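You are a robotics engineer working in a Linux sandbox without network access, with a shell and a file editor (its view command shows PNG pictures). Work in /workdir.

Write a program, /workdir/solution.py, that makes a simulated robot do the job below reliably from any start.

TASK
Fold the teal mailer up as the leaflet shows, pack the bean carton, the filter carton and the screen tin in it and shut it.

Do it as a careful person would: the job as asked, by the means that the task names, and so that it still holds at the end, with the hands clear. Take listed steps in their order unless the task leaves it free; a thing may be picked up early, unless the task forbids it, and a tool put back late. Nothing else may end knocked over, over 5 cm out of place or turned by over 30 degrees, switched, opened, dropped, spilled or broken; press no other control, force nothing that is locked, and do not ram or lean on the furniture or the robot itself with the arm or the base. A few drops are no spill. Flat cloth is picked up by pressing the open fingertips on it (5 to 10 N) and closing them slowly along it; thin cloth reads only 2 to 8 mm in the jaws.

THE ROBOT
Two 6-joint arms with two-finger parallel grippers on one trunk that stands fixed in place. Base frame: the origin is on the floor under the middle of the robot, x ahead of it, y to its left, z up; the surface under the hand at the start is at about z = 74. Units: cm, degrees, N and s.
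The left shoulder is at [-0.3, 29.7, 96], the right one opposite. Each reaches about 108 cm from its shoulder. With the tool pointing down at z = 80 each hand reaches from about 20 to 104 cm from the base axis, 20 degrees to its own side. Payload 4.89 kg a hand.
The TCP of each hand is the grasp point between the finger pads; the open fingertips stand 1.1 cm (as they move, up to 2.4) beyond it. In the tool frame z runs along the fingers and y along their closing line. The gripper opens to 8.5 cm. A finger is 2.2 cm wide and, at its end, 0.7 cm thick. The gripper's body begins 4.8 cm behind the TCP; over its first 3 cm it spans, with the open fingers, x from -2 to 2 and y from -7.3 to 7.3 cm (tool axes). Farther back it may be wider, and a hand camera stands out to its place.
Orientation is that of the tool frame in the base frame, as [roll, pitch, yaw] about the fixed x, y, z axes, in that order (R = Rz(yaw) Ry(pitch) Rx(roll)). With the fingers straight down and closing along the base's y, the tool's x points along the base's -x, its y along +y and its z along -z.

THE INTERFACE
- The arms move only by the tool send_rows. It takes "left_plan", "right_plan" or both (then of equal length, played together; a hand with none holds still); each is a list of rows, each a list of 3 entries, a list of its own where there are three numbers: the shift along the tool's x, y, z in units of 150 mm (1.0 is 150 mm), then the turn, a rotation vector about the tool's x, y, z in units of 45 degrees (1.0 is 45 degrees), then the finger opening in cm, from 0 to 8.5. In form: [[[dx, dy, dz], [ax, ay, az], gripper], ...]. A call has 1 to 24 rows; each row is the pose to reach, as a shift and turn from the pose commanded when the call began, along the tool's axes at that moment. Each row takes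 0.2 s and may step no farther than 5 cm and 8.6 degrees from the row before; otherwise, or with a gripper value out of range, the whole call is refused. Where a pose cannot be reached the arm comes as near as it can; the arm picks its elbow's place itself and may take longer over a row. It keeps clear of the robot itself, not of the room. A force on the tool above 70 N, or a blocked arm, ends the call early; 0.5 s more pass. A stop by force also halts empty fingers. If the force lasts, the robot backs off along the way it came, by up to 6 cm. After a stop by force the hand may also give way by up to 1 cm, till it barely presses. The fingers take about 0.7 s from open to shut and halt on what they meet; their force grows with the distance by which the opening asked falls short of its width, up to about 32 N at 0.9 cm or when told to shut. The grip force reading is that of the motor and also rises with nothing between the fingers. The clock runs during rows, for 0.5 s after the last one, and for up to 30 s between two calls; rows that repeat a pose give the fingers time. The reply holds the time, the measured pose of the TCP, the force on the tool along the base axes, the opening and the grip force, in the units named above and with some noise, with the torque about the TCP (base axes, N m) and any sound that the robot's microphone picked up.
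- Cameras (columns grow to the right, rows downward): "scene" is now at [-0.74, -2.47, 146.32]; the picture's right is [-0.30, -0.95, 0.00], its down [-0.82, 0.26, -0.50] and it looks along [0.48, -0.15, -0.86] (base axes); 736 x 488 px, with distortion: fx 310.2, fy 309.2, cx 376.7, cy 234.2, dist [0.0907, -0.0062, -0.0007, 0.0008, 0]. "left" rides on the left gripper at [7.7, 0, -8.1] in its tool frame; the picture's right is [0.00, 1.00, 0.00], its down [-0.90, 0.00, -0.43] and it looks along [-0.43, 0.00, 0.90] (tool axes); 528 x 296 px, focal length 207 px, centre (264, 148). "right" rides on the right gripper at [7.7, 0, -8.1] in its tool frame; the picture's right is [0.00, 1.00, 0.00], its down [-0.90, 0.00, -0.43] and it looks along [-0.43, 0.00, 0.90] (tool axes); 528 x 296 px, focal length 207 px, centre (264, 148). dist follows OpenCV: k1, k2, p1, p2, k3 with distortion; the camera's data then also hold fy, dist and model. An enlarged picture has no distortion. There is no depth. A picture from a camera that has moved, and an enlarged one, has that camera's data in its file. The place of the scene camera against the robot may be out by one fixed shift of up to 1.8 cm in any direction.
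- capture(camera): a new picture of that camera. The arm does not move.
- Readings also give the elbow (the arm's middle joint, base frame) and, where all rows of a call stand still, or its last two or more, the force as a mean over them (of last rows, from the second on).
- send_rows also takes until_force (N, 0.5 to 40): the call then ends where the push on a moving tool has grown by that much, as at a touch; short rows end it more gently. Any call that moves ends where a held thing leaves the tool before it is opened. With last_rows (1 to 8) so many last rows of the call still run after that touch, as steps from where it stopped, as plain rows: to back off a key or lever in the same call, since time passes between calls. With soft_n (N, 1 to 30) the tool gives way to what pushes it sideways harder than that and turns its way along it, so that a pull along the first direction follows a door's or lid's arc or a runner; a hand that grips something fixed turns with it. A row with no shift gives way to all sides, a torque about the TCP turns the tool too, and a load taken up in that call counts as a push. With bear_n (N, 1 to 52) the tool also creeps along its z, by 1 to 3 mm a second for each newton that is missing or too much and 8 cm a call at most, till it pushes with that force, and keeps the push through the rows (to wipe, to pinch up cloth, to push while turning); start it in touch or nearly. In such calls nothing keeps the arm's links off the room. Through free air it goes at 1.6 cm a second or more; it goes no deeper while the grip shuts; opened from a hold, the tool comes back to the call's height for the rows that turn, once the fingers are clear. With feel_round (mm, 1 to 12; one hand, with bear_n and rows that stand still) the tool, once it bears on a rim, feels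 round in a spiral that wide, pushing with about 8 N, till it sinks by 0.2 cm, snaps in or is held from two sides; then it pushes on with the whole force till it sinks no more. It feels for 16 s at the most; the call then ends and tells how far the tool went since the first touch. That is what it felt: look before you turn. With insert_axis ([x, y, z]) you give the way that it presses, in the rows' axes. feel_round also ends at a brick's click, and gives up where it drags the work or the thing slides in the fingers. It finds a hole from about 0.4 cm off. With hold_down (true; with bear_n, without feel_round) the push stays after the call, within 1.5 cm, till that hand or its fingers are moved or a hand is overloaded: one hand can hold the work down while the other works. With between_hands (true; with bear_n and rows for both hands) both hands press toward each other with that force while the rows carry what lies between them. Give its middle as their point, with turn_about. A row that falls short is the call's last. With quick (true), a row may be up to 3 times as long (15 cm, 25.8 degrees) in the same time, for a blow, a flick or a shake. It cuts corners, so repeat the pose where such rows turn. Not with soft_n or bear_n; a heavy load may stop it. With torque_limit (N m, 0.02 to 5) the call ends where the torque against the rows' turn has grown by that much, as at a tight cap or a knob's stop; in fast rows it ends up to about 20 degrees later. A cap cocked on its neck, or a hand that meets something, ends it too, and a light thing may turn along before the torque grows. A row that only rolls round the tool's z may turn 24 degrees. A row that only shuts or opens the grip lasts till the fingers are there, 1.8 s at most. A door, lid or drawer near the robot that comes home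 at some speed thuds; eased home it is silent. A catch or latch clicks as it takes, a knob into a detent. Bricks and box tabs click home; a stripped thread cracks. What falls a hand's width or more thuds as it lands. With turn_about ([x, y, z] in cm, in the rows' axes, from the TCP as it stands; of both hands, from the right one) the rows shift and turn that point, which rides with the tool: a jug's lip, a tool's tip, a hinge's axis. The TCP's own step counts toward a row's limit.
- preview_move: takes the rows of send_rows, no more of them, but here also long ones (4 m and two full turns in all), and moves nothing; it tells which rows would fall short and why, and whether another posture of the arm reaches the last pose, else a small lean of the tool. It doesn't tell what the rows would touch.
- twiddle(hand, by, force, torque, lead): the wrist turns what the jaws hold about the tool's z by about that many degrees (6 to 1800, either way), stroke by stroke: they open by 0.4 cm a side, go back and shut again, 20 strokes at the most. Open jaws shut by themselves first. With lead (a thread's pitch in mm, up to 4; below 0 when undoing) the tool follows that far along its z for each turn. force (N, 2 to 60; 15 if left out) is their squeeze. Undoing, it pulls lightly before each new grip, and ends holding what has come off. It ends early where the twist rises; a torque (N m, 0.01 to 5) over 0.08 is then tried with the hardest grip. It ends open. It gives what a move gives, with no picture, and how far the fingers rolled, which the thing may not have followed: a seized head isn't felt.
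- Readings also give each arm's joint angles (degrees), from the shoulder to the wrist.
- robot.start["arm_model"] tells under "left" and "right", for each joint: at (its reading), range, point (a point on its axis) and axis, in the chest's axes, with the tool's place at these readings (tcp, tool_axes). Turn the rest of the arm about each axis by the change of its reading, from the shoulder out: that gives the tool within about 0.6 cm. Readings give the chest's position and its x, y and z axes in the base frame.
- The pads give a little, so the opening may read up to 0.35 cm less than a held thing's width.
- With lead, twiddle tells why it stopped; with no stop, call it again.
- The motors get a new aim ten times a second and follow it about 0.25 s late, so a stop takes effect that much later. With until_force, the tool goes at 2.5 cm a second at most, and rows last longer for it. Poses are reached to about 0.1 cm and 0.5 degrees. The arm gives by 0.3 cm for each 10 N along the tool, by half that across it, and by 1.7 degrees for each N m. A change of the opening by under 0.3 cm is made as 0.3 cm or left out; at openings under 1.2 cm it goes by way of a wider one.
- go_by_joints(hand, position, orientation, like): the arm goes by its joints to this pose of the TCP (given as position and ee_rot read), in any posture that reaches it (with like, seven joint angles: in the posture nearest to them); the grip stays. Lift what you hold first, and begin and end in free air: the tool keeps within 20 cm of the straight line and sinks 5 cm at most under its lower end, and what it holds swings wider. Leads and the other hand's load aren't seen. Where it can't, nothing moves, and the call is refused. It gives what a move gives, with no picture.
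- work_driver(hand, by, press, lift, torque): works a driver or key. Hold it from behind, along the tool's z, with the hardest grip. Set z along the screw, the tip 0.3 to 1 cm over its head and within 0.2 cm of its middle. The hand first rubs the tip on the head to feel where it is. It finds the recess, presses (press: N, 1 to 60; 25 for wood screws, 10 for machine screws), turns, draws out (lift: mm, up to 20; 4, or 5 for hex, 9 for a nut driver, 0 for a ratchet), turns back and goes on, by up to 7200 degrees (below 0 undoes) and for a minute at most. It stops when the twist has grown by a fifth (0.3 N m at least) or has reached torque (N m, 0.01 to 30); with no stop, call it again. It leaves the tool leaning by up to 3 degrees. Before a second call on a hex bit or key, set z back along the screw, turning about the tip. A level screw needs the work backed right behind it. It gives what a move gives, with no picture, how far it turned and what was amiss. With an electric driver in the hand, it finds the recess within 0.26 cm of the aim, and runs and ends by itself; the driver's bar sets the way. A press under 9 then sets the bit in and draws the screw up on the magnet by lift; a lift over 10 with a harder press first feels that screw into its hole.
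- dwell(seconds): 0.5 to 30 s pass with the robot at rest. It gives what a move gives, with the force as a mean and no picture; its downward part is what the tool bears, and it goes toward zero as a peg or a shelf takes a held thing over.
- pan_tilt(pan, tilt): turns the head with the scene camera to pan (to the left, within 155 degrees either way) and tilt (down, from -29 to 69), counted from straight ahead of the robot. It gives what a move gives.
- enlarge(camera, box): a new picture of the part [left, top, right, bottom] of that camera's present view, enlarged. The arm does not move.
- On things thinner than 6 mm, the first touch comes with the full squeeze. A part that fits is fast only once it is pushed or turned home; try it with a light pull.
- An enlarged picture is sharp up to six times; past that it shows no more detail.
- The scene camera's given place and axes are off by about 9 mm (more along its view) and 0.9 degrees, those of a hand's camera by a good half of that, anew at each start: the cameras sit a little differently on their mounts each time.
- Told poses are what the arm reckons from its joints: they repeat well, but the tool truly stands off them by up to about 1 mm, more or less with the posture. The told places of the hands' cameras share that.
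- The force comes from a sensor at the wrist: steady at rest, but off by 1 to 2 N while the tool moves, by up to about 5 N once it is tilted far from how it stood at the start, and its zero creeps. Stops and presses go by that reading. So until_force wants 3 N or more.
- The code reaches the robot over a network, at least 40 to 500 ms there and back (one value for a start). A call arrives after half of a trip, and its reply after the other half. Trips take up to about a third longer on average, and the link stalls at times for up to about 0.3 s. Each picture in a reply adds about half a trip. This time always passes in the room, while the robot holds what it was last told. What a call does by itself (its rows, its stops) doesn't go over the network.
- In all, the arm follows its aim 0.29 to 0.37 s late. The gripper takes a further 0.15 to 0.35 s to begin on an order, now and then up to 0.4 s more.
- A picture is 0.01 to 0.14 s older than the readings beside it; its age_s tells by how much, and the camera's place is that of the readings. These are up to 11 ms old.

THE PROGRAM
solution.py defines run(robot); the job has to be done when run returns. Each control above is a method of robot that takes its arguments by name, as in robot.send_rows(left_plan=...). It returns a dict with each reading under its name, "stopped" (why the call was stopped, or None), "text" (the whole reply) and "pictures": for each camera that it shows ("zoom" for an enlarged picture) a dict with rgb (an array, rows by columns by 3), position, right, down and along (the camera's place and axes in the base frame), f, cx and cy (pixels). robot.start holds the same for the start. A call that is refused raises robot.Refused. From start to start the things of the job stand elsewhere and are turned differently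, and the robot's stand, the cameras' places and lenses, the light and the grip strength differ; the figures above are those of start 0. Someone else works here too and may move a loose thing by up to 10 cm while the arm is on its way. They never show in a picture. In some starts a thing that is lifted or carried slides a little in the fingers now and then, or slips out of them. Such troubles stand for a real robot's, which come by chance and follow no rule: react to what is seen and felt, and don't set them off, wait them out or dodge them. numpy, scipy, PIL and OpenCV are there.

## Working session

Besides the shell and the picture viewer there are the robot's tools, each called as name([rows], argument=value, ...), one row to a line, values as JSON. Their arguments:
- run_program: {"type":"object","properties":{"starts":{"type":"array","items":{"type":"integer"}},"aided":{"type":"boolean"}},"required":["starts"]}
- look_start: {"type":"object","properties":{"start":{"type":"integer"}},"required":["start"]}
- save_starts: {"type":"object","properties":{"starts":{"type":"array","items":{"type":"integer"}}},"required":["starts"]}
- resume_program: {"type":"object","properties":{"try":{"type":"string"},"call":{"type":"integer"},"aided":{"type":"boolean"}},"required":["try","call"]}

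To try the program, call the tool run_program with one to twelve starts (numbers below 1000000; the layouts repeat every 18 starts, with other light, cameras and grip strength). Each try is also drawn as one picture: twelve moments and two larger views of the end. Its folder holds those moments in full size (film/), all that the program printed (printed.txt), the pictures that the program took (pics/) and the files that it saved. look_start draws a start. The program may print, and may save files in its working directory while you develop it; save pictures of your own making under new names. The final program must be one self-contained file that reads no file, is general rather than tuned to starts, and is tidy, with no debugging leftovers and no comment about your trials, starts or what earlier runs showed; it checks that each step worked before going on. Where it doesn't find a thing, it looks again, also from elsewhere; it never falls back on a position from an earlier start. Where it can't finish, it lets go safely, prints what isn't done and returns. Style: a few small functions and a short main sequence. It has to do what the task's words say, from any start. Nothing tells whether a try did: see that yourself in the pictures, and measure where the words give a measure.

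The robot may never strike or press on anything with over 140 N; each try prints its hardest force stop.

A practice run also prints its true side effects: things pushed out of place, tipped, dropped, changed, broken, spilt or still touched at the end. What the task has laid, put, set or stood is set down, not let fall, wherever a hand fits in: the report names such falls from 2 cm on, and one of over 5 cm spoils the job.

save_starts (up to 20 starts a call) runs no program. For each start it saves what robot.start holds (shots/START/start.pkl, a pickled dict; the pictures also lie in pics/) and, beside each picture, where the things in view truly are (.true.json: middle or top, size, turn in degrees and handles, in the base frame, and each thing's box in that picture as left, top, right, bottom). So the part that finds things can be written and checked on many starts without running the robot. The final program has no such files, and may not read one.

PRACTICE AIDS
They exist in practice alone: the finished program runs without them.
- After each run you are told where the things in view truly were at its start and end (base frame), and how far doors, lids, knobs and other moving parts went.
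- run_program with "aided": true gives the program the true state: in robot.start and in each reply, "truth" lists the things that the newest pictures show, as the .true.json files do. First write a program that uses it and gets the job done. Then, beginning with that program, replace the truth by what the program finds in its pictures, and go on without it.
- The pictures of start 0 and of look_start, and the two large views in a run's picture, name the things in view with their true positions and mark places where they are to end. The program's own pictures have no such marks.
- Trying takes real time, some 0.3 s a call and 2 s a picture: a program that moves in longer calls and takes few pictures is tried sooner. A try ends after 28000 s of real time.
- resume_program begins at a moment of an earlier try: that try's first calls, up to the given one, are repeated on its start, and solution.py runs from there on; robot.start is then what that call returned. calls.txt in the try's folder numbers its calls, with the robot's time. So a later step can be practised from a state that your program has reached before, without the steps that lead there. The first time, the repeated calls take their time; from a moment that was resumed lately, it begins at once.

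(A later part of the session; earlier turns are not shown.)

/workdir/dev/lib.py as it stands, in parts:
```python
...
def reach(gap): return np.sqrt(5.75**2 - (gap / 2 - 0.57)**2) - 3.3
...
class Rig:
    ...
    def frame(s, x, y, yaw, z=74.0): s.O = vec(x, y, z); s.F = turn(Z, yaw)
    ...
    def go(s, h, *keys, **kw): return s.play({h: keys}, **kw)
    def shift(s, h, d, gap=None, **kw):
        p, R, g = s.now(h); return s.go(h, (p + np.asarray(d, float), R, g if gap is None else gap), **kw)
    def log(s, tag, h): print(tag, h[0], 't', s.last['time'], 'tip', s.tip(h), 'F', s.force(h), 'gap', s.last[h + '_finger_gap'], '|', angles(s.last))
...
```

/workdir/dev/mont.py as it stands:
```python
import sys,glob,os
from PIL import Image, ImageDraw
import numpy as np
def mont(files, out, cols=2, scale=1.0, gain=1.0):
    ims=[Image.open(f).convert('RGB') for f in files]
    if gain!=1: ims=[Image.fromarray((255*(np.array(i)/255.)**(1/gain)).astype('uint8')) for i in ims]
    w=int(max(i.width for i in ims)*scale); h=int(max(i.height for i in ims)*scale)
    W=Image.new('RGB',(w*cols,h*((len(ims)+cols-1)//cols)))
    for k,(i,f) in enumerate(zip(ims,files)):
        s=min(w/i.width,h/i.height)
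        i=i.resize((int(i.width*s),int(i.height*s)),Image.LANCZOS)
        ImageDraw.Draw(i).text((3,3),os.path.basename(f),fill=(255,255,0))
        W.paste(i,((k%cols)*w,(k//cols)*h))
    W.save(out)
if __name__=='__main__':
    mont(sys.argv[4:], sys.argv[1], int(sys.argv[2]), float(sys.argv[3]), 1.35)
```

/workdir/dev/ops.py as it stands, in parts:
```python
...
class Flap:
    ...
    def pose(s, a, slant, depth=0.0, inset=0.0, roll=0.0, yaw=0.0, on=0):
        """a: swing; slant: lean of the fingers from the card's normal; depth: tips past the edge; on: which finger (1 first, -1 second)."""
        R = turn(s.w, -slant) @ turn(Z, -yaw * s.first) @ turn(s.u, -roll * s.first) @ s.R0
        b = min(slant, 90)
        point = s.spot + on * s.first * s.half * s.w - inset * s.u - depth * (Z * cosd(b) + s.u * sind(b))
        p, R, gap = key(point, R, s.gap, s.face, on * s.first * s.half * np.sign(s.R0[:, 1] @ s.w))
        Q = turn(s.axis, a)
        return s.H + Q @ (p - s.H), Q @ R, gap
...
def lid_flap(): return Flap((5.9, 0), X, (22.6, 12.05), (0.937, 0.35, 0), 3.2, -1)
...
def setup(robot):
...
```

```bash
cd /workdir; cat dev/lib.py; cat dev/ops.py; cat dev/mk.sh; tail -30 solution.py
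```

```text
import numpy as np
import cv2
from scipy.spatial.transform import Rotation as Rot
np.set_printoptions(precision=2, suppress=True, linewidth=200)
HANDS = ('left', 'right')
X, Y, Z = np.eye(3)
def vec(*v): return np.array(v, float)
def unit(v): return np.asarray(v, float) / np.linalg.norm(v)
def sind(a): return np.sin(np.radians(a))
def cosd(a): return np.cos(np.radians(a))
def turn(axis, deg): return Rot.from_rotvec(unit(axis) * deg, degrees=True).as_matrix()
def rot_of(e): return Rot.from_euler('xyz', e, degrees=True).as_matrix()
def aim(along, camera):
    z = unit(along); x = unit(camera - z * (camera @ z))
    return np.column_stack([x, np.cross(z, x), z])
def reach(gap): return np.sqrt(5.75**2 - (gap / 2 - 0.57)**2) - 3.3
def key(point, R, gap, dx=0.0, dy=0.0, dz=0.0):
    """Pose with the spot (dx, dy, dz) from the middle of the fingertips at point."""
    return np.asarray(point, float) - R @ vec(dx, dy, reach(gap) + dz), R, gap
DOWN = aim(-Z, -X)
def lean(way, deg, camera=-X): return aim(-Z * cosd(deg) - unit(way) * sind(deg), camera)
def against(point, normal, R, gap, finger=0):
    """Pose with a fingertip (0: both, shut) touching the plane through point."""
    lo, hi = (-0.8, 1.5) if finger == 0 else (0.4, 1.1)
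    ends = [(-0.8, 0), (0.8, 0), (-1.5, -0.7), (1.5, -0.7)] if finger == 0 else [(-0.4, 0), (0.4, 0), (1.1 * finger, -0.7)]
    depth = max(-normal @ R @ vec(x, y, z) for x in (-1.1, 1.1) for y, z in ends)
    return key(point + depth * normal, R, gap, dy=finger * (gap / 2 + 0.4))

class Rig:
    def __init__(s, robot):
        s.r = robot; s.last = robot.start; s.pose = {}; s.gap = {}
        for h in HANDS:
            s.sync(h); s.gap[h] = float(np.clip(robot.start[h + '_finger_gap'], 0, 8.5))
        s.O = np.zeros(3); s.F = np.eye(3)
    def frame(s, x, y, yaw, z=74.0): s.O = vec(x, y, z); s.F = turn(Z, yaw)
    def sync(s, h): s.pose[h] = (np.array(s.last[h + '_position'], float), rot_of(s.last[h + '_ee_rot']))
    def force(s, h): return s.F.T @ np.array(s.last[h + '_wrist_force'])
    def now(s, h):
        p, R = s.pose[h]; return s.F.T @ (p - s.O), s.F.T @ R, s.gap[h]
    def tip(s, h, dx=0, dy=0):
        R = rot_of(s.last[h + '_ee_rot'])
        return s.F.T @ (np.array(s.last[h + '_position']) + R @ vec(dx, dy, reach(s.gap[h])) - s.O)
    def play(s, paths, step=4.0, astep=7.5, **kw):
        cur = {h: (*s.pose[h], s.gap[h]) for h in paths}; dense = {h: [] for h in paths}
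        for k in range(len(next(iter(paths.values())))):
            to = {h: (s.O + s.F @ paths[h][k][0], s.F @ paths[h][k][1], paths[h][k][2]) for h in paths}
            rv = {h: Rot.from_matrix(cur[h][1].T @ to[h][1]).as_rotvec(degrees=True) for h in paths}
            n = max(1, *(int(np.ceil(max(np.linalg.norm(to[h][0] - cur[h][0]) / step, np.linalg.norm(rv[h]) / astep))) for h in paths))
            for h in paths:
                (p0, R0, _), (p, _, g) = cur[h], to[h]
                dense[h] += [(p0 + (p - p0) * i / n, R0 @ Rot.from_rotvec(rv[h] * i / n, degrees=True).as_matrix(), g) for i in range(1, n + 1)]
            cur = to
        for i in range(0, len(next(iter(dense.values()))), 24):
            plans = {}
            for h in paths:
                pa, Ra = s.pose[h]
                plans[h + '_plan'] = [[list(Ra.T @ (q - pa) / 15), list(Rot.from_matrix(Ra.T @ Q).as_rotvec(degrees=True) / 45), float(g)] for q, Q, g in dense[h][i:i + 24]]
            s.last = s.r.send_rows(**plans, **kw)
            for h in paths:
                q, Q, s.gap[h] = dense[h][i:i + 24][-1]; s.pose[h] = (q, Q)
            extra = [l for l in s.last['text'].split('\n') if any(w in l.lower() for w in ('sound', 'click', 'thud', 'short', 'heard'))]
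            if extra: print('   TEXT', s.last['time'], extra)
            if s.last['stopped'] or 'bear_n' in kw:
                if s.last['stopped'] and 'as much as was asked' not in s.last['stopped']: print('   stopped:', s.last['time'], s.last['stopped'])
                for h in paths: s.sync(h)
                if s.last['stopped']: break
        return s.last
    def go(s, h, *keys, **kw): return s.play({h: keys}, **kw)
    def shift(s, h, d, gap=None, **kw):
        p, R, g = s.now(h); return s.go(h, (p + np.asarray(d, float), R, g if gap is None else gap), **kw)
    def log(s, tag, h): print(tag, h[0], 't', s.last['time'], 'tip', s.tip(h), 'F', s.force(h), 'gap', s.last[h + '_finger_gap'], '|', angles(s.last))
def proj(pic, P):
    d = np.array(P, float) - np.array(pic['position'])
    x, y = d @ pic['right'] / (d @ pic['along']), d @ pic['down'] / (d @ pic['along'])
    k = pic.get('dist', [0] * 5); r2 = x * x + y * y; s = 1 + k[0] * r2 + k[1] * r2 * r2
    return np.array([pic['cx'] + pic['f'] * x * s, pic['cy'] + pic.get('fy', pic['f']) * y * s])
def zoom(robot, cam, pic, P, w):
    u = proj(pic, P); H, W = pic['rgb'].shape[:2]; h = w * H / W
    u = np.clip(u, [w / 2, h / 2], [W - w / 2, H - h / 2])
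    return robot.enlarge(camera=cam, box=[int(u[0] - w / 2), int(u[1] - h / 2), int(u[0] + w / 2), int(u[1] + h / 2)])
def things(r):
    t = r.get('truth', []); t = t['things'] if isinstance(t, dict) else t
    return {th['name']: th for th in t}
def angles(r):
    t = things(r); m = t.get('teal mailer', {})
    return ' '.join(f"{''.join(w[0] for w in n.split()[2:])}={th['now']:.0f}" for n, th in sorted(t.items()) if 'now' in th and 'mailer' in n and abs(th['now']) > 0.5) + f" @{m.get('centre')} {m.get('yaw')} {m.get('tilt')}"

SIDE = {'left': 1, 'right': -1}
class Flap:
    """An edge of the flat blank that swings up about a crease."""
    def __init__(s, hinge, out, spot, normal, gap, first):
        s.H = vec(*hinge, 0.15); s.axis = np.cross(out, Z); s.spot = vec(*spot, 0); s.u = unit(normal); s.w = np.cross(s.u, Z)
        s.gap = gap; s.R0 = aim(-Z, -np.sign(s.u[0]) * s.u); s.face = np.sign(s.u[0]) * 1.1
        s.first = first * np.sign(s.w[1]); s.half = gap / 2 + 0.8; s.radius = (s.spot - s.H) @ out
    def pose(s, a, slant, depth=0.0, inset=0.0, roll=0.0, yaw=0.0, on=0):
        """a: swing; slant: lean of the fingers from the card's normal; depth: tips past the edge; on: which finger (1 first, -1 second)."""
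        R = turn(s.w, -slant) @ turn(Z, -yaw * s.first) @ turn(s.u, -roll * s.first) @ s.R0
        b = min(slant, 90)
        point = s.spot + on * s.first * s.half * s.w - inset * s.u - depth * (Z * cosd(b) + s.u * sind(b))
        p, R, gap = key(point, R, s.gap, s.face, on * s.first * s.half * np.sign(s.R0[:, 1] @ s.w))
        Q = turn(s.axis, a)
        return s.H + Q @ (p - s.H), Q @ R, gap
def front_flap(): return Flap((-5.9, 0), -X, (-13.1, -5.3), -X, 5.0, 1)
def lid_flap(): return Flap((5.9, 0), X, (22.6, 12.05), (0.937, 0.35, 0), 3.2, -1)
def floor_hold_a(): return key((2.5, 3.0, 0.3), lean(X, 35), 8.5, -1.1)
def floor_hold_b(): return key((-3.3, 0.0, 0.3), lean(-X, 14), 7.0, 1.1)
def back_push(a, r=5.7):
    n = vec(sind(a), 0, -cosd(a))
    return against(vec(5.9 + r * cosd(a), 5.0, 0.15 + r * sind(a)) + 0.15 * n, n, lean(X, 52, Y), 0)
def clamp_pose(s, gap=0.0): return key((-5.9, 4.5 * s, 4.3), lean(s * Y, 25, s * Y), 0)[:2] + (gap,)
def ear_push(s, k, e):
    n = vec(k * cosd(e), s * sind(e), 0); d = vec(-k * sind(e), s * cosd(e), 0)
    tilt = np.interp(e, [20, 90], [33, 0]) if k > 0 else 0
    r = np.interp(e, [10, 60], [4.6, 3.6]) if k > 0 else 3.6
    return against(vec(5.9 * k, 9.5 * s, 4.0) + r * d + 0.15 * n, n, lean(s * Y, tilt), 4.5, -s)

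def park(h): return key((-4, 27 * SIDE[h], 27), DOWN, 8.5)
def press_down(g, h, k, preload=0.75):
    g.go(h, (k[0] + 12 * Z, *k[1:]), (k[0] + 1.2 * Z, *k[1:])); g.shift(h, -2.5 * Z, until_force=4); g.log('touch', h)
    g.go(h, *[g.now(h)] * 8, bear_n=30, hold_down=True); g.log('hold', h)
def get_under(g, h, f, a, preload):
    k = f.pose(0, 0, inset=-0.8, yaw=4, on=1)
    g.go(h, (k[0] + 12 * Z, *k[1:]), (k[0] + 0.7 * Z, *k[1:])); g.shift(h, -2.0 * Z, until_force=3); g.log('table', h)
    g.shift(h, -1.8 * f.u, until_force=4); g.log('edge', h)
    d = g.now(h)[0] - f.pose(0, 0, yaw=4, on=1)[0]; print('   offset', d)
    def at(a, inset, **kw):
        p, R, gap = f.pose(a, a, inset=inset, **kw); return p + d, R, gap
    g.go(h, *[at(b, preload, yaw=4, on=1) for b in (0, 0, *np.linspace(0, a, 6)[1:])]); g.log('lifted', h)
    roll = np.degrees(1.2 / (2 * f.half)); drop = 2 * f.half * sind(roll)
    g.go(h, *[at(a, preload, yaw=4, roll=r, on=1) for r in np.linspace(0, roll, 4)[1:]], at(a, preload, yaw=2, roll=roll, on=1), at(a, preload, roll=roll, on=1),
         *[at(a, preload * 0.8, yaw=y, roll=r, on=-1, depth=drop) for y, r in ((-2, roll), (-4, roll), (-4, roll / 2), (-4, 0))], at(a, preload * 0.6, on=-1, depth=drop)); g.log('under', h); print('      hold', g.force(HANDS[h == 'left']))
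def fold_front(g):
    g.play({'left': [key((8, 8, 16), lean(X, 35), 8.5)], 'right': [key((-15, -6, 16), DOWN, 5)]})
    press_down(g, 'left', floor_hold_a())
    f = front_flap(); get_under(g, 'right', f, 18, 0.38)
    def push(a): return f.pose(a, a + min(20, a - 18), 1.5, inset=1.5 * max(0, sind(min(a + 20, 90)) - sind(min(a + 20, 90))))
    g.go('right', *[push(a) for a in (25, 32, 40, 50, 60, 70, 80, 90, 100, 110, 120, 130, 140, 150)]); g.last = g.r.dwell(seconds=9); g.log('top', 'right')
    g.go('right', *[push(a) for a in (135, 120, 105, 90, 75)]); g.log('rest', 'right')
    g.play({'left': [(g.now('left')[0] + 18 * Z, *g.now('left')[1:])], 'right': [(g.now('right')[0] + 14 * Z, *g.now('right')[1:])]})
def fold_back(g):
    g.play({'left': [key((25, 13, 16), DOWN, 3.2)], 'right': [key((-3, 0, 16), lean(-X, 14), 7)]})
    press_down(g, 'right', floor_hold_b())
    f = lid_flap(); get_under(g, 'left', f, 7.5, 0.3)
    g.look((12, 0, 4))
    for aa in ((12, 18, 25), (32, 40, 50), (60, 70, 80, 90, 100)):
        g.go('left', *[f.pose(a, a + min(22, 1.5 * (a - 7.5)), 1.6, inset=0.1) for a in aa]); g.log(f'a {aa[-1]}', 'left')
    g.last = g.r.dwell(seconds=3)
    g.go('left', *[f.pose(a, a + 22, 1.6) for a in (85, 70, 55, 42)]); g.log('rest', 'left')
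    k = back_push(45)
    g.go('left', key((22, 14, 8), lean(X, 35, Y - X), 0), (k[0] + vec(4, 0, -0.5), *k[1:]), k); g.log('near', 'left')
    for aa in ((55, 65, 75), (90, 100, 110), (120, 130), (140, 150)):
        g.go('left', *[back_push(a) for a in aa]); g.log(f'b {aa[-1]}', 'left'); print('      hold', g.force('right'))
    g.last = g.r.dwell(seconds=9); g.log('top', 'left'); g.look((3, 0, 6))
    g.go('left', *[back_push(a) for a in (135, 120, 105, 90, 70)]); g.shift('left', (8, 0, 0)); g.log('rest', 'left')
    g.shift('left', (0, 22, 0)); g.shift('right', 14 * Z); g.go('left', key((5, 30, 20), DOWN, 4.5))
def clamp(g, h):
    k = clamp_pose(SIDE[h], 4.0); g.go(h, (k[0] - 9 * k[1][:, 2], *k[1:]), k); g.go(h, clamp_pose(SIDE[h])); g.shift(h, 0 * Z); g.log('clamp', h)
def unclamp(g, h):
    g.shift(h, 0 * Z, gap=4.0); g.shift(h, -9 * g.now(h)[1][:, 2])
def fold_ears(g, h):
    s = SIDE[h]
    for k in (1, -1):
        k0 = ear_push(s, k, -18)
        g.go(h, (k0[0] + vec(0, 5 * s, 12), *k0[1:]), (k0[0] + vec(0, 3 * s, 3), *k0[1:]), k0)
        for ee in ((0, 15, 30, 45), (60, 75, 90), (105, 120, 135, 150)):
            g.go(h, *[ear_push(s, k, e) for e in ee]); g.log(f'ear {k} {ee[-1]}', h)
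        g.last = g.r.dwell(seconds=7)
        g.go(h, *[ear_push(s, k, e) for e in (130, 110, 90, 70)]); g.shift(h, (0, 3 * s, 8)); g.log('rest', h)
def setup(robot):
    g = Rig(robot)
    def look(P=(0, 0, 4), w=170, frame=False):
        if 'scene' not in g.__dict__: g.scene = robot.start['pictures']['scene'] if 'scene' in robot.start.get('pictures', {}) else robot.capture(camera='scene')['pictures']['scene']
        g.last = zoom(robot, 'scene', g.scene, g.O + g.F @ vec(*P), w); print('LOOK', angles(g.last))
        if frame: reframe()
    def reframe():
        m = things(g.last)['teal mailer']; g.frame(m['centre'][0], m['centre'][1], m['yaw'] + 90)
    g.look = look; g.reframe = reframe; reframe()
    return g
#!/bin/bash
cat /workdir/dev/lib.py /workdir/dev/ops.py - > /workdir/solution.py; python3 -m py_compile /workdir/solution.py
    g.last = g.r.dwell(seconds=9); g.log('top', 'left'); g.look((3, 0, 6))
    g.go('left', *[back_push(a) for a in (135, 120, 105, 90, 70)]); g.shift('left', (8, 0, 0)); g.log('rest', 'left')
    g.shift('left', (0, 22, 0)); g.shift('right', 14 * Z); g.go('left', key((5, 30, 20), DOWN, 4.5))
def clamp(g, h):
    k = clamp_pose(SIDE[h], 4.0); g.go(h, (k[0] - 9 * k[1][:, 2], *k[1:]), k); g.go(h, clamp_pose(SIDE[h])); g.shift(h, 0 * Z); g.log('clamp', h)
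def unclamp(g, h):
    g.shift(h, 0 * Z, gap=4.0); g.shift(h, -9 * g.now(h)[1][:, 2])
def fold_ears(g, h):
    s = SIDE[h]
    for k in (1, -1):
        k0 = ear_push(s, k, -18)
        g.go(h, (k0[0] + vec(0, 5 * s, 12), *k0[1:]), (k0[0] + vec(0, 3 * s, 3), *k0[1:]), k0)
        for ee in ((0, 15, 30, 45), (60, 75, 90), (105, 120, 135, 150)):
            g.go(h, *[ear_push(s, k, e) for e in ee]); g.log(f'ear {k} {ee[-1]}', h)
        g.last = g.r.dwell(seconds=7)
        g.go(h, *[ear_push(s, k, e) for e in (130, 110, 90, 70)]); g.shift(h, (0, 3 * s, 8)); g.log('rest', h)
def setup(robot):
    g = Rig(robot)
    def look(P=(0, 0, 4), w=170, frame=False):
        if 'scene' not in g.__dict__: g.scene = robot.start['pictures']['scene'] if 'scene' in robot.start.get('pictures', {}) else robot.capture(camera='scene')['pictures']['scene']
        g.last = zoom(robot, 'scene', g.scene, g.O + g.F @ vec(*P), w); print('LOOK', angles(g.last))
        if frame: reframe()
    def reframe():
        m = things(g.last)['teal mailer']; g.frame(m['centre'][0], m['centre'][1], m['yaw'] + 90)
    g.look = look; g.reframe = reframe; reframe()
    return g
def run(robot):
    g = setup(robot)
    fold_front(g); g.look(frame=True)
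    fold_back(g); g.look(frame=True)
```

```bash
cd /workdir; cat runs/017_start14/printed.txt | cut -c1-260; cat dev/geo.py
```

```text
touch l t 7.0 tip [1.64 2.99 0.91] F [ 0.34 -0.73  0.5 ] gap 8.51 |  @[45.3, 11.8, 74.1] -85.0 0
hold l t 9.4 tip [1.61 2.95 0.82] F [10.97  2.65 29.2 ] gap 8.56 |  @[45.3, 11.8, 74.1] -85.0 0
table r t 12.6 tip [-15.3   -5.26  -1.33] F [0.61 0.05 0.1 ] gap 5.04 |  @[45.2, 11.8, 74.1] -85.0 0
edge r t 14.0 tip [-14.5   -5.26  -1.29] F [-1.2  0.1 -0.2] gap 5.04 |  @[45.2, 11.8, 74.1] -85.0 0
   offset [-0.07 -0.04 -1.29]
lifted r t 16.2 tip [-14.19  -5.25   0.7 ] F [-8.82  1.27 -2.1 ] gap 5.04 | fw=16 @[45.2, 11.8, 74.1] -85.0 0
under r t 18.9 tip [-14.08  -5.38  -0.04] F [-10.39  -4.01   9.8 ] gap 4.88 | fw=14 @[45.3, 11.8, 74.1] -84.0 0
      hold [10.91  0.75 28.2 ]
top r t 33.0 tip [-2.16 -5.22  3.08] F [-5.79  0.41  8.  ] gap 4.99 | fw=146 lfe=-28 rfe=-28 @[45.2, 11.8, 74.1] -84.0 0
rest r t 34.7 tip [-8.55 -5.3   5.21] F [-0.35  0.53  0.4 ] gap 4.93 | fw=87 lfe=-12 rfe=-12 @[45.2, 11.8, 74.1] -84.0 0
LOOK fw=87 lfe=-12 rfe=-12 @[45.1, 11.8, 74.2] -84.0 0
touch r t 41.9 tip [-2.15  0.02  0.58] F [ 0.09 -0.11  1.9 ] gap 7.04 | fw=87 lfe=-12 rfe=-12 @[45.1, 11.8, 74.1] -84.0 0
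hold r t 44.2 tip [-2.09  0.07  0.38] F [-11.66  -2.8   28.5 ] gap 7.39 | fw=87 lfe=-12 rfe=-12 @[45.1, 11.8, 74.1] -84.0 0
table l t 47.2 tip [23.8  12.61  0.13] F [-0.95  2.41  4.6 ] gap 3.6 | fw=87 lfe=-12 rfe=-12 @[45.2, 11.8, 74.1] -84.0 0
edge l t 48.3 tip [23.77 12.6   0.21] F [-0.19 -1.79  6.2 ] gap 3.23 | fw=87 lfe=-12 rfe=-12 @[45.2, 11.8, 74.1] -84.0 0
   offset [-0.02  0.21  0.21]
lifted l t 50.4 tip [23.36 12.66  2.11] F [-0.12 -0.19 -0.1 ] gap 3.2 | fw=87 lfe=-12 rfe=-12 @[45.2, 11.8, 74.1] -84.0 0
under l t 53.2 tip [23.27 12.71  0.97] F [-0.09  0.11 -0.6 ] gap 3.2 | fw=87 lfe=-12 rfe=-12 @[45.2, 11.8, 74.1] -84.0 0
      hold [-8.82 -2.59 28.4 ]
LOOK fw=87 lfe=-12 rfe=-12 @[45.2, 11.8, 74.1] -84.0 0
a 25 l t 55.0 tip [21.43 11.98  4.95] F [ 0.2  -0.02 -1.3 ] gap 3.2 | fw=87 lfe=-12 rfe=-12 @[45.2, 11.8, 74.1] -84.0 0
a 50 l t 56.5 tip [17.17 11.68 10.76] F [ 0.72  0.13 -1.1 ] gap 3.2 | fw=87 lfe=-12 rfe=-12 @[45.2, 11.8, 74.1] -84.0 0
a 100 l t 59.1 tip [ 4.56 11.28 14.58] F [ 0.6  -0.06 -1.3 ] gap 3.2 | fw=87 lfe=-12 rfe=-12 @[45.2, 11.8, 74.1] -84.0 0
rest l t 64.5 tip [18.95 11.76  9.16] F [ 0.55 -0.46 -0.9 ] gap 3.2 | fw=87 lfe=-12 rfe=-12 @[45.2, 11.8, 74.1] -84.0 0
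near l t 68.6 tip [11.07  5.12  2.82] F [-0.14 -0.39 -0.8 ] gap 0.0 | fw=87 lfe=-12 rfe=-12 @[45.2, 11.8, 74.1] -84.0 0
b 75 l t 69.9 tip [8.37 5.13 5.22] F [ 0.01  0.1  -1.1 ] gap 0.0 | fw=87 lfe=-12 rfe=-12 @[45.2, 11.8, 74.1] -84.0 0
      hold [-6.3  -2.56 28.1 ]
b 110 l t 71.3 tip [4.42 5.07 5.48] F [-0.02 -0.2  -0.7 ] gap 0.0 | fw=87 lfe=-12 rfe=-12 @[45.2, 11.8, 74.1] -84.0 0
      hold [-6.18 -2.37 28.4 ]
b 130 l t 72.4 tip [2.41 5.14 4.45] F [ 0.37 -0.34 -0.8 ] gap 0.0 | fw=87 lfe=-12 rfe=-12 @[45.2, 11.8, 74.1] -84.0 0
      hold [-6.4  -2.54 28.4 ]
b 150 l t 73.5 tip [1.24 5.11 3.19] F [-0.13 -0.29 -1.  ] gap 0.0 | fw=87 lfe=-12 rfe=-12 @[45.2, 11.8, 74.1] -84.0 0
      hold [-6.35 -2.05 27.8 ]
top l t 83.2 tip [1.24 5.12 3.19] F [-0.24 -0.38 -1.  ] gap 0.0 | fw=87 lfe=-12 rfe=-12 @[45.3, 11.8, 74.1] -84.0 0
LOOK fw=87 lfe=-12 rfe=-12 @[45.3, 11.8, 74.1] -84.0 0
rest l t 86.2 tip [16.82  5.08  4.85] F [-0.24 -0.38 -1.2 ] gap 0.0 | fw=87 lfe=-12 rfe=-12 @[45.3, 11.8, 74.1] -84.0 0
   stopped: 89.5 stopped in row 3 (right hand): the held thing left the tool; the commanded pose is now the measured one
LOOK fw=87 lfe=-12 rfe=-12 @[45.3, 11.8, 74.2] -84.0 0
import pickle,json,sys
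sys.path.insert(0,'/workdir/dev')
from lib import *
from PIL import Image, ImageDraw
def mirror(p): return [(x,-y) for x,y in p]
def sym(p): return p+mirror(p)[::-1]
EAR=[(6.2,9.5),(12.9,9.5),(12.8,12.3),(11.3,14.8),(6.2,14.8)]
WING=[(13.5,8.7),(23.9,8.7),(21.6,14.8),(18.3,14.9),(16.6,14),(15.4,12.85),(14.4,11.6),(13.7,10)]
# name: parent, hinge point, outward, outline
P={'floor':(None,(0,0),X,sym([(-5.9,9.8),(5.9,9.8)])),'fw':('floor',(-5.9,0),-X,sym([(-5.9,9.5),(-13.1,9.5)])),'bw':('floor',(5.9,0),X,sym([(5.9,9.5),(13.2,9.5)])),
   'l':('bw',(13.2,0),X,sym([(13.2,8.7),(24.67,8.7)])),'tf':('l',(24.67,0),X,sym([(24.67,8),(30,8),(31.1,6.5)]))}
for n,s in (('l',1),('r',-1)):
    f=(lambda p:p) if s>0 else mirror
    P[n+'fe']=('fw',(0,9.5*s),s*Y,f([(-x,y) for x,y in EAR])); P[n+'be']=('bw',(0,9.5*s),s*Y,f(EAR)); P[n+'lw']=('l',(0,8.7*s),s*Y,f(WING))
    P[n+'ow']=('floor',(0,9.8*s),s*Y,f([(-6,9.8),(6,9.8),(6,17.14),(-6,17.14)]))
    P[n+'wt']=(n+'ow',(0,17.14*s),s*Y,f([(-5.55,17.14),(5.55,17.14),(5.55,17.8),(-5.55,17.8)]))
    P[n+'iw']=(n+'wt',(0,17.8*s),s*Y,f([(-5.55,17.8),(5.55,17.8),(5.25,24.7),(-5.25,24.7)]))
def frames(A):
    T={'floor':(np.eye(3),np.zeros(3))}
    for n,(p,h,u,_) in P.items():
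        if p:
            R=turn(np.cross(u,Z),A.get(n,0)); H=vec(*h,0.15); Rp,tp=T[p]; T[n]=(Rp@R,Rp@(H-R@H)+tp)
    return T
def plates(A): return {n:np.array([R@vec(x,y,0.15)+t for x,y in P[n][3]]) for n,(R,t) in frames(A).items()}
def box(x0,x1,y0,y1,z0,z1): return np.array([[x,y,z] for x in (x0,x1) for y in (y0,y1) for z in (z0,z1)],float)
def link(a,b,w,r):
    a,b=np.array(a),np.array(b); d=(b-a)/np.linalg.norm(b-a); n=np.array([-d[1],d[0]])
    return np.array([[x,*(e+s*r*n)] for x in (-w,w) for e in (a-.4*d,b+.4*d) for s in (-1,1)])
def gripper(gap):
    t=reach(gap); h=gap/2; th=np.radians(-7.4+45.8*(1-gap/8.5)); D=(3.06+3.18*np.cos(th),-8.35+3.18*np.sin(th)); J=(h+2.55,t-5.1)
    one={'pad':box(-1.1,1.1,h,h+.8,t-3.75,t),'fol':box(-1.1,1.1,h+.8,h+1.5,t-5,t-.7),'heel':link((h+1.2,t-4.3),J,1.35,.6),'spr':link((1.32,-7.75),(h+.75,t-4.45),1.95,.6),'cpl':link(D,J,1.1,.6),'drv':link((3.06,-8.35),D,.9,.6)}
    G={k+s:v*vec(1,m,1) for k,v in one.items() for s,m in (('+',1),('-',-1))}
    G.update(palm=box(-2.2,2.2,-3,3,-9,-6.3),base=box(-3.6,3.6,-3.6,3.6,-28,-8.6),small=box(-5.7,-3.5,-2,2,-11.5,-7.5),cam=box(3.5,9.2,-2.1,2.1,-11,-7.3))
    return G
def fill(c,step=.35):
    o=c[0]; e=[c[4]-o,c[2]-o,c[1]-o]; g=np.meshgrid(*[np.linspace(0,1,int(np.linalg.norm(v)/step)+2) for v in e],indexing='ij')
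    m=np.zeros(g[0].shape,bool)
    for a in g: m|=(a==0)|(a==1)
    return o+sum(a[m][:,None]*v for a,v in zip(g,e))
_c={}
def cloud(k):
    g=round(k[2],1)
    if g not in _c: _c[g]={n:fill(c,.7 if n=='base' else .3) for n,c in gripper(g).items()}
    return {n:c@k[1].T+k[0] for n,c in _c[g].items()}
def pdist(q,poly):
    poly=np.array(poly); a=poly; b=np.roll(poly,-1,0); e=b-a; d=q[:,None,:2]-a
    t=np.clip((d*e).sum(-1)/(e*e).sum(-1),0,1); D=np.linalg.norm(d-t[...,None]*e,axis=-1).min(1)
    cr=e[:,0]*d[...,1]-e[:,1]*d[...,0]; D[(cr>=0).all(1)|(cr<=0).all(1)]=0
    return np.hypot(D,q[:,2]-0.15)-0.15
def near(k,A,lim=0.8,other=None):
    out=[]; C=cloud(k)
    for n,(R,t) in frames(A).items():
        d=[(pdist((c-t)@R,P[n][3]).min(),g) for g,c in C.items()]
        out+=[f'{n}/{g}:{v:.1f}' for v,g in sorted(d)[:3] if v<lim]
    z=min((c[:,2].min(),g) for g,c in C.items())
    if z[0]<1.5: out.append(f'table/{z[1]}:{z[0]:.1f}')
    if other is not None:
        from scipy.spatial import cKDTree
        O=cloud(other); T=cKDTree(np.vstack(list(O.values()))); d=min((T.query(c[::3])[0].min(),g) for g,c in C.items()); out.append(f'other/{d[1]}:{d[0]:.1f}')
    return ' '.join(out)
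def hull_faces(c): return [c[list(f)] for f in ((0,1,3,2),(4,5,7,6),(0,1,5,4),(2,3,7,6),(0,2,6,4),(1,3,7,5))]
def draw(A,keys,views=((-60,25),(0,0),(90,0),(0,90)),size=360,scale=8.5,c=(0,0,9)):
    im=Image.new('RGB',(size*len(views),size),'white'); d=ImageDraw.Draw(im,'RGBA')
    F=[(p,(20,140,130,150)) for p in plates(A).values()]
    for k,col in zip(keys,((200,60,60,90),(60,60,200,90))):
        F+=[(f@k[1].T+k[0],col) for b in gripper(k[2]).values() for f in hull_faces(b)]
    for i,(az,el) in enumerate(views):
        v=turn(Z,az)@turn(Y,el)@X; r=turn(Z,az)@-Y; u=np.cross(r,v)
        for f,col in sorted(F,key=lambda f:-(f[0].mean(0)@v)):
            q=f-vec(*c); d.polygon([(np.clip(size/2+scale*p@r,0,size)+size*i,size/2-scale*p@u) for p in q],fill=col,outline=(0,0,0,160))
    return im
def sheet(ims,out):
    W=Image.new('RGB',(ims[0].width,sum(i.height for i in ims)))
    for n,i in enumerate(ims): W.paste(i,(0,n*i.height))
    W.save(out)
# arm
S0=pickle.load(open('/workdir/shots/0/start.pkl','rb')); AM=S0['arm_model']; IDX=[0,1,3,4,5,6]
def fk(h,q):
    m=AM[h]; R=np.eye(3); t=vec(0,0,96); pts=[]; axs=[]
    for j,a in zip(IDX,q):
        p=np.array(m['point'][j]); ax=np.array(m['axis'][j]); pts.append(R@p+t); axs.append(R@unit(ax))
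        Q=turn(ax,a-m['at'][j]); t=R@(p-Q@p)+t; R=R@Q
    return R@m['tcp']+t,R@np.array(m['tool_axes']).T,np.array(pts),np.array(axs)
def ik(h,p,R,q=None):
    q=np.array([AM[h]['at'][j] for j in IDX]) if q is None else q.copy()
    for _ in range(200):
        c,C,pts,axs=fk(h,q); e=np.r_[(p-c)/30,Rot.from_matrix(R@C.T).as_rotvec()]
        n=np.linalg.norm(e)
        if n<1e-3: break
        J=np.vstack([np.cross(axs,c-pts).T/30,axs.T]); q+=np.degrees(np.linalg.solve(J.T@J+1e-3*np.eye(6),J.T@e*min(1,.2/n)))
    return q,n<1e-2
def layouts():
    out=[]
    for n in range(18):
        t=json.load(open(f'/workdir/shots/{n}/pics/000_scene.true.json')); t=t['things'] if isinstance(t,dict) else t
        m=[th for th in t if th['name']=='teal mailer'][0]; out.append((vec(*m['centre'][:2],74),turn(Z,m['yaw']+90)))
    return out
def reachable(h,k,name=''):
    rows=[]
    for n,(O,F) in enumerate(layouts()):
        q,ok=ik(h,O+F@k[0],F@k[1]); q[5]=(q[5]+180)%360-180; rows.append([*q,ok,np.linalg.norm((O+F@k[0]-24.2*(F@k[1])[:,2])[:2]-AM[h]['point'][0][:2])])
    r=np.array(rows); rg=np.array([AM[h]['range'][j] for j in IDX])
    bad=[n for n in range(18) if not r[n,6] or (r[n,:6]<rg[:,0]+3).any() or (r[n,:6]>rg[:,1]-3).any()]
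    print(f'{name:22s}',h[0],' '.join(f'{a:.0f}..{b:.0f}' for a,b in zip(r[:,:6].min(0),r[:,:6].max(0))),f'wrist r {r[:,7].min():.0f}({r[:,7].argmin()})..{r[:,7].max():.0f}','BAD' if bad else '',*bad)
```

```bash
cd /workdir; ls runs/017_start14 runs/017_start14/*/; cut -c1-220 runs/017_start14/calls.txt | sed -n 1,60p
```

```text
runs/017_start14:
calls.txt
film
film.png
pics
printed.txt
solution.py

runs/017_start14/film/:
00_0s.png
01_5s.png
02_16s.png
03_23s.png
04_33s.png
05_39s.png
06_50s.png
07_57s.png
08_63s.png
09_69s.png
10_89s.png
11_93s.png

runs/017_start14/pics/:
000_left.json
000_left.png
000_right.json
000_right.png
000_scene.json
000_scene.png
019_zoom.json
019_zoom.png
032_zoom.json
032_zoom.png
048_zoom.json
048_zoom.png
055_zoom.json
055_zoom.png
1 3.5 s send_rows
2 5.4 s send_rows
3 7.0 s send_rows
4 9.4 s send_rows
5 11.1 s send_rows
6 12.6 s send_rows
7 14.0 s send_rows
8 16.2 s send_rows
9 18.9 s send_rows
10 23.4 s send_rows
11 33.0 s dwell
12 34.7 s send_rows
13 36.5 s send_rows
14 36.6 s enlarge
15 38.8 s send_rows
16 40.3 s send_rows
17 41.9 s send_rows
18 44.2 s send_rows
19 46.2 s send_rows
20 47.2 s send_rows
21 48.3 s send_rows
22 50.4 s send_rows
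23 53.2 s send_rows
24 53.3 s enlarge
25 55.0 s send_rows
26 56.5 s send_rows
27 59.1 s send_rows
28 62.7 s dwell
29 64.5 s send_rows
30 68.6 s send_rows
31 69.9 s send_rows
32 71.3 s send_rows
33 72.4 s send_rows
34 73.5 s send_rows
35 83.2 s dwell
36 83.3 s enlarge
37 85.0 s send_rows
38 86.2 s send_rows
39 88.1 s send_rows
40 89.5 s send_rows
41 93.0 s send_rows
42 93.1 s enlarge
```

```bash
cd /workdir; python3 dev/mont.py /tmp/m.png 2 1.2 runs/017_start14/pics/019_zoom.png runs/017_start14/pics/032_zoom.png runs/017_start14/film/06_50s.png runs/017_start14/film/05_39s.png; python3 - <<'E'
from PIL import Image
print(Image.open('/tmp/m.png').size)
E
```

```text
(1766, 1166)
```

View /tmp/m.png

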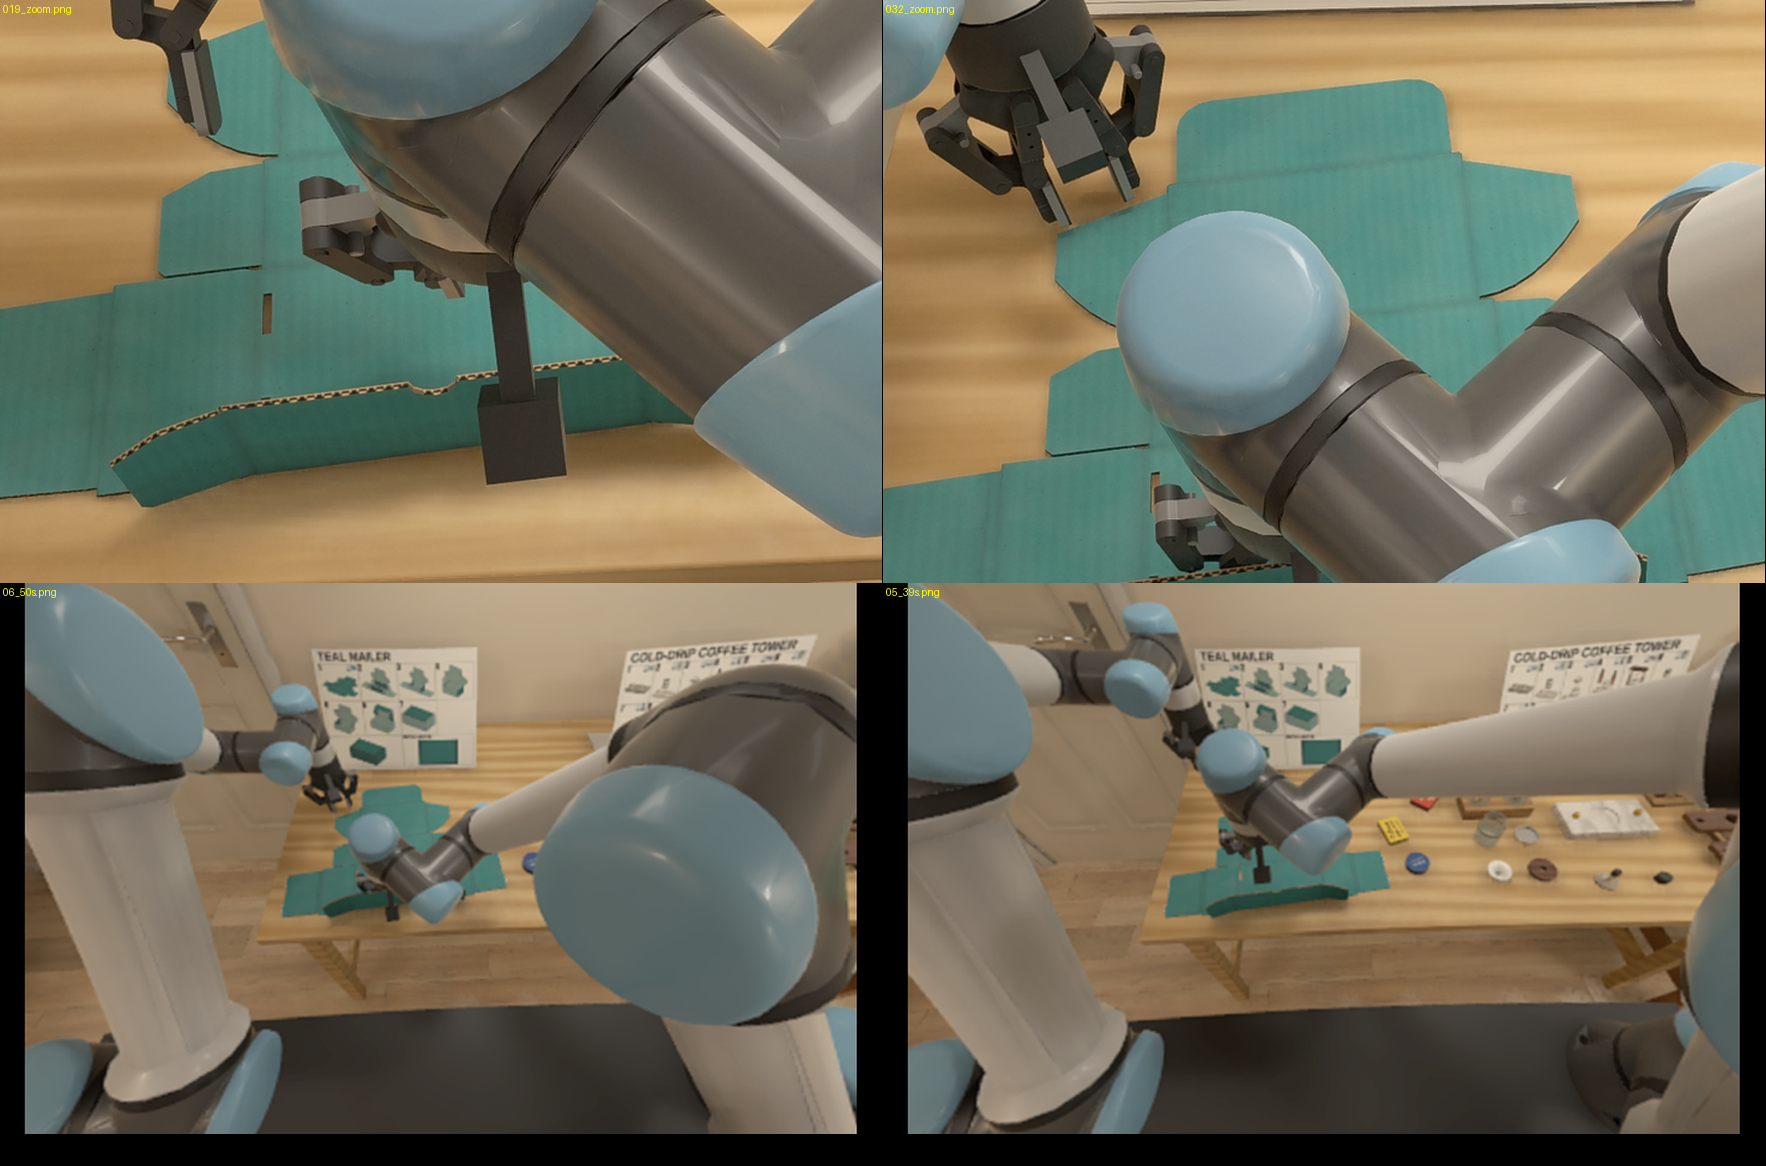

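```bash
cd /workdir; dev/mk.sh <<'EOF'
def run(robot):
    g = setup(robot); g.frame(45.1, 11.8, 6)
    g.gap['left'] = 3.2
    h = 'left'; g.log('start', h)
    f = lid_flap(); k = f.pose(0, 0, inset=-0.8, yaw=4, on=1); print(k[0], k[0] + k[1][:, 2] * reach(3.2))
    g.go(h, (k[0] + 12 * Z, *k[1:]), (k[0] + 0.7 * Z, *k[1:])); g.log('down', h); print(g.last['text'][:900])
    g.last = robot.dwell(seconds=1); g.log('dwell', h)
    robot.capture(camera='left')
    g.shift(h, -2.0 * Z, until_force=3); g.log('table', h); print(g.last['text'][:500])
EOF
```

```text
(no output)
```

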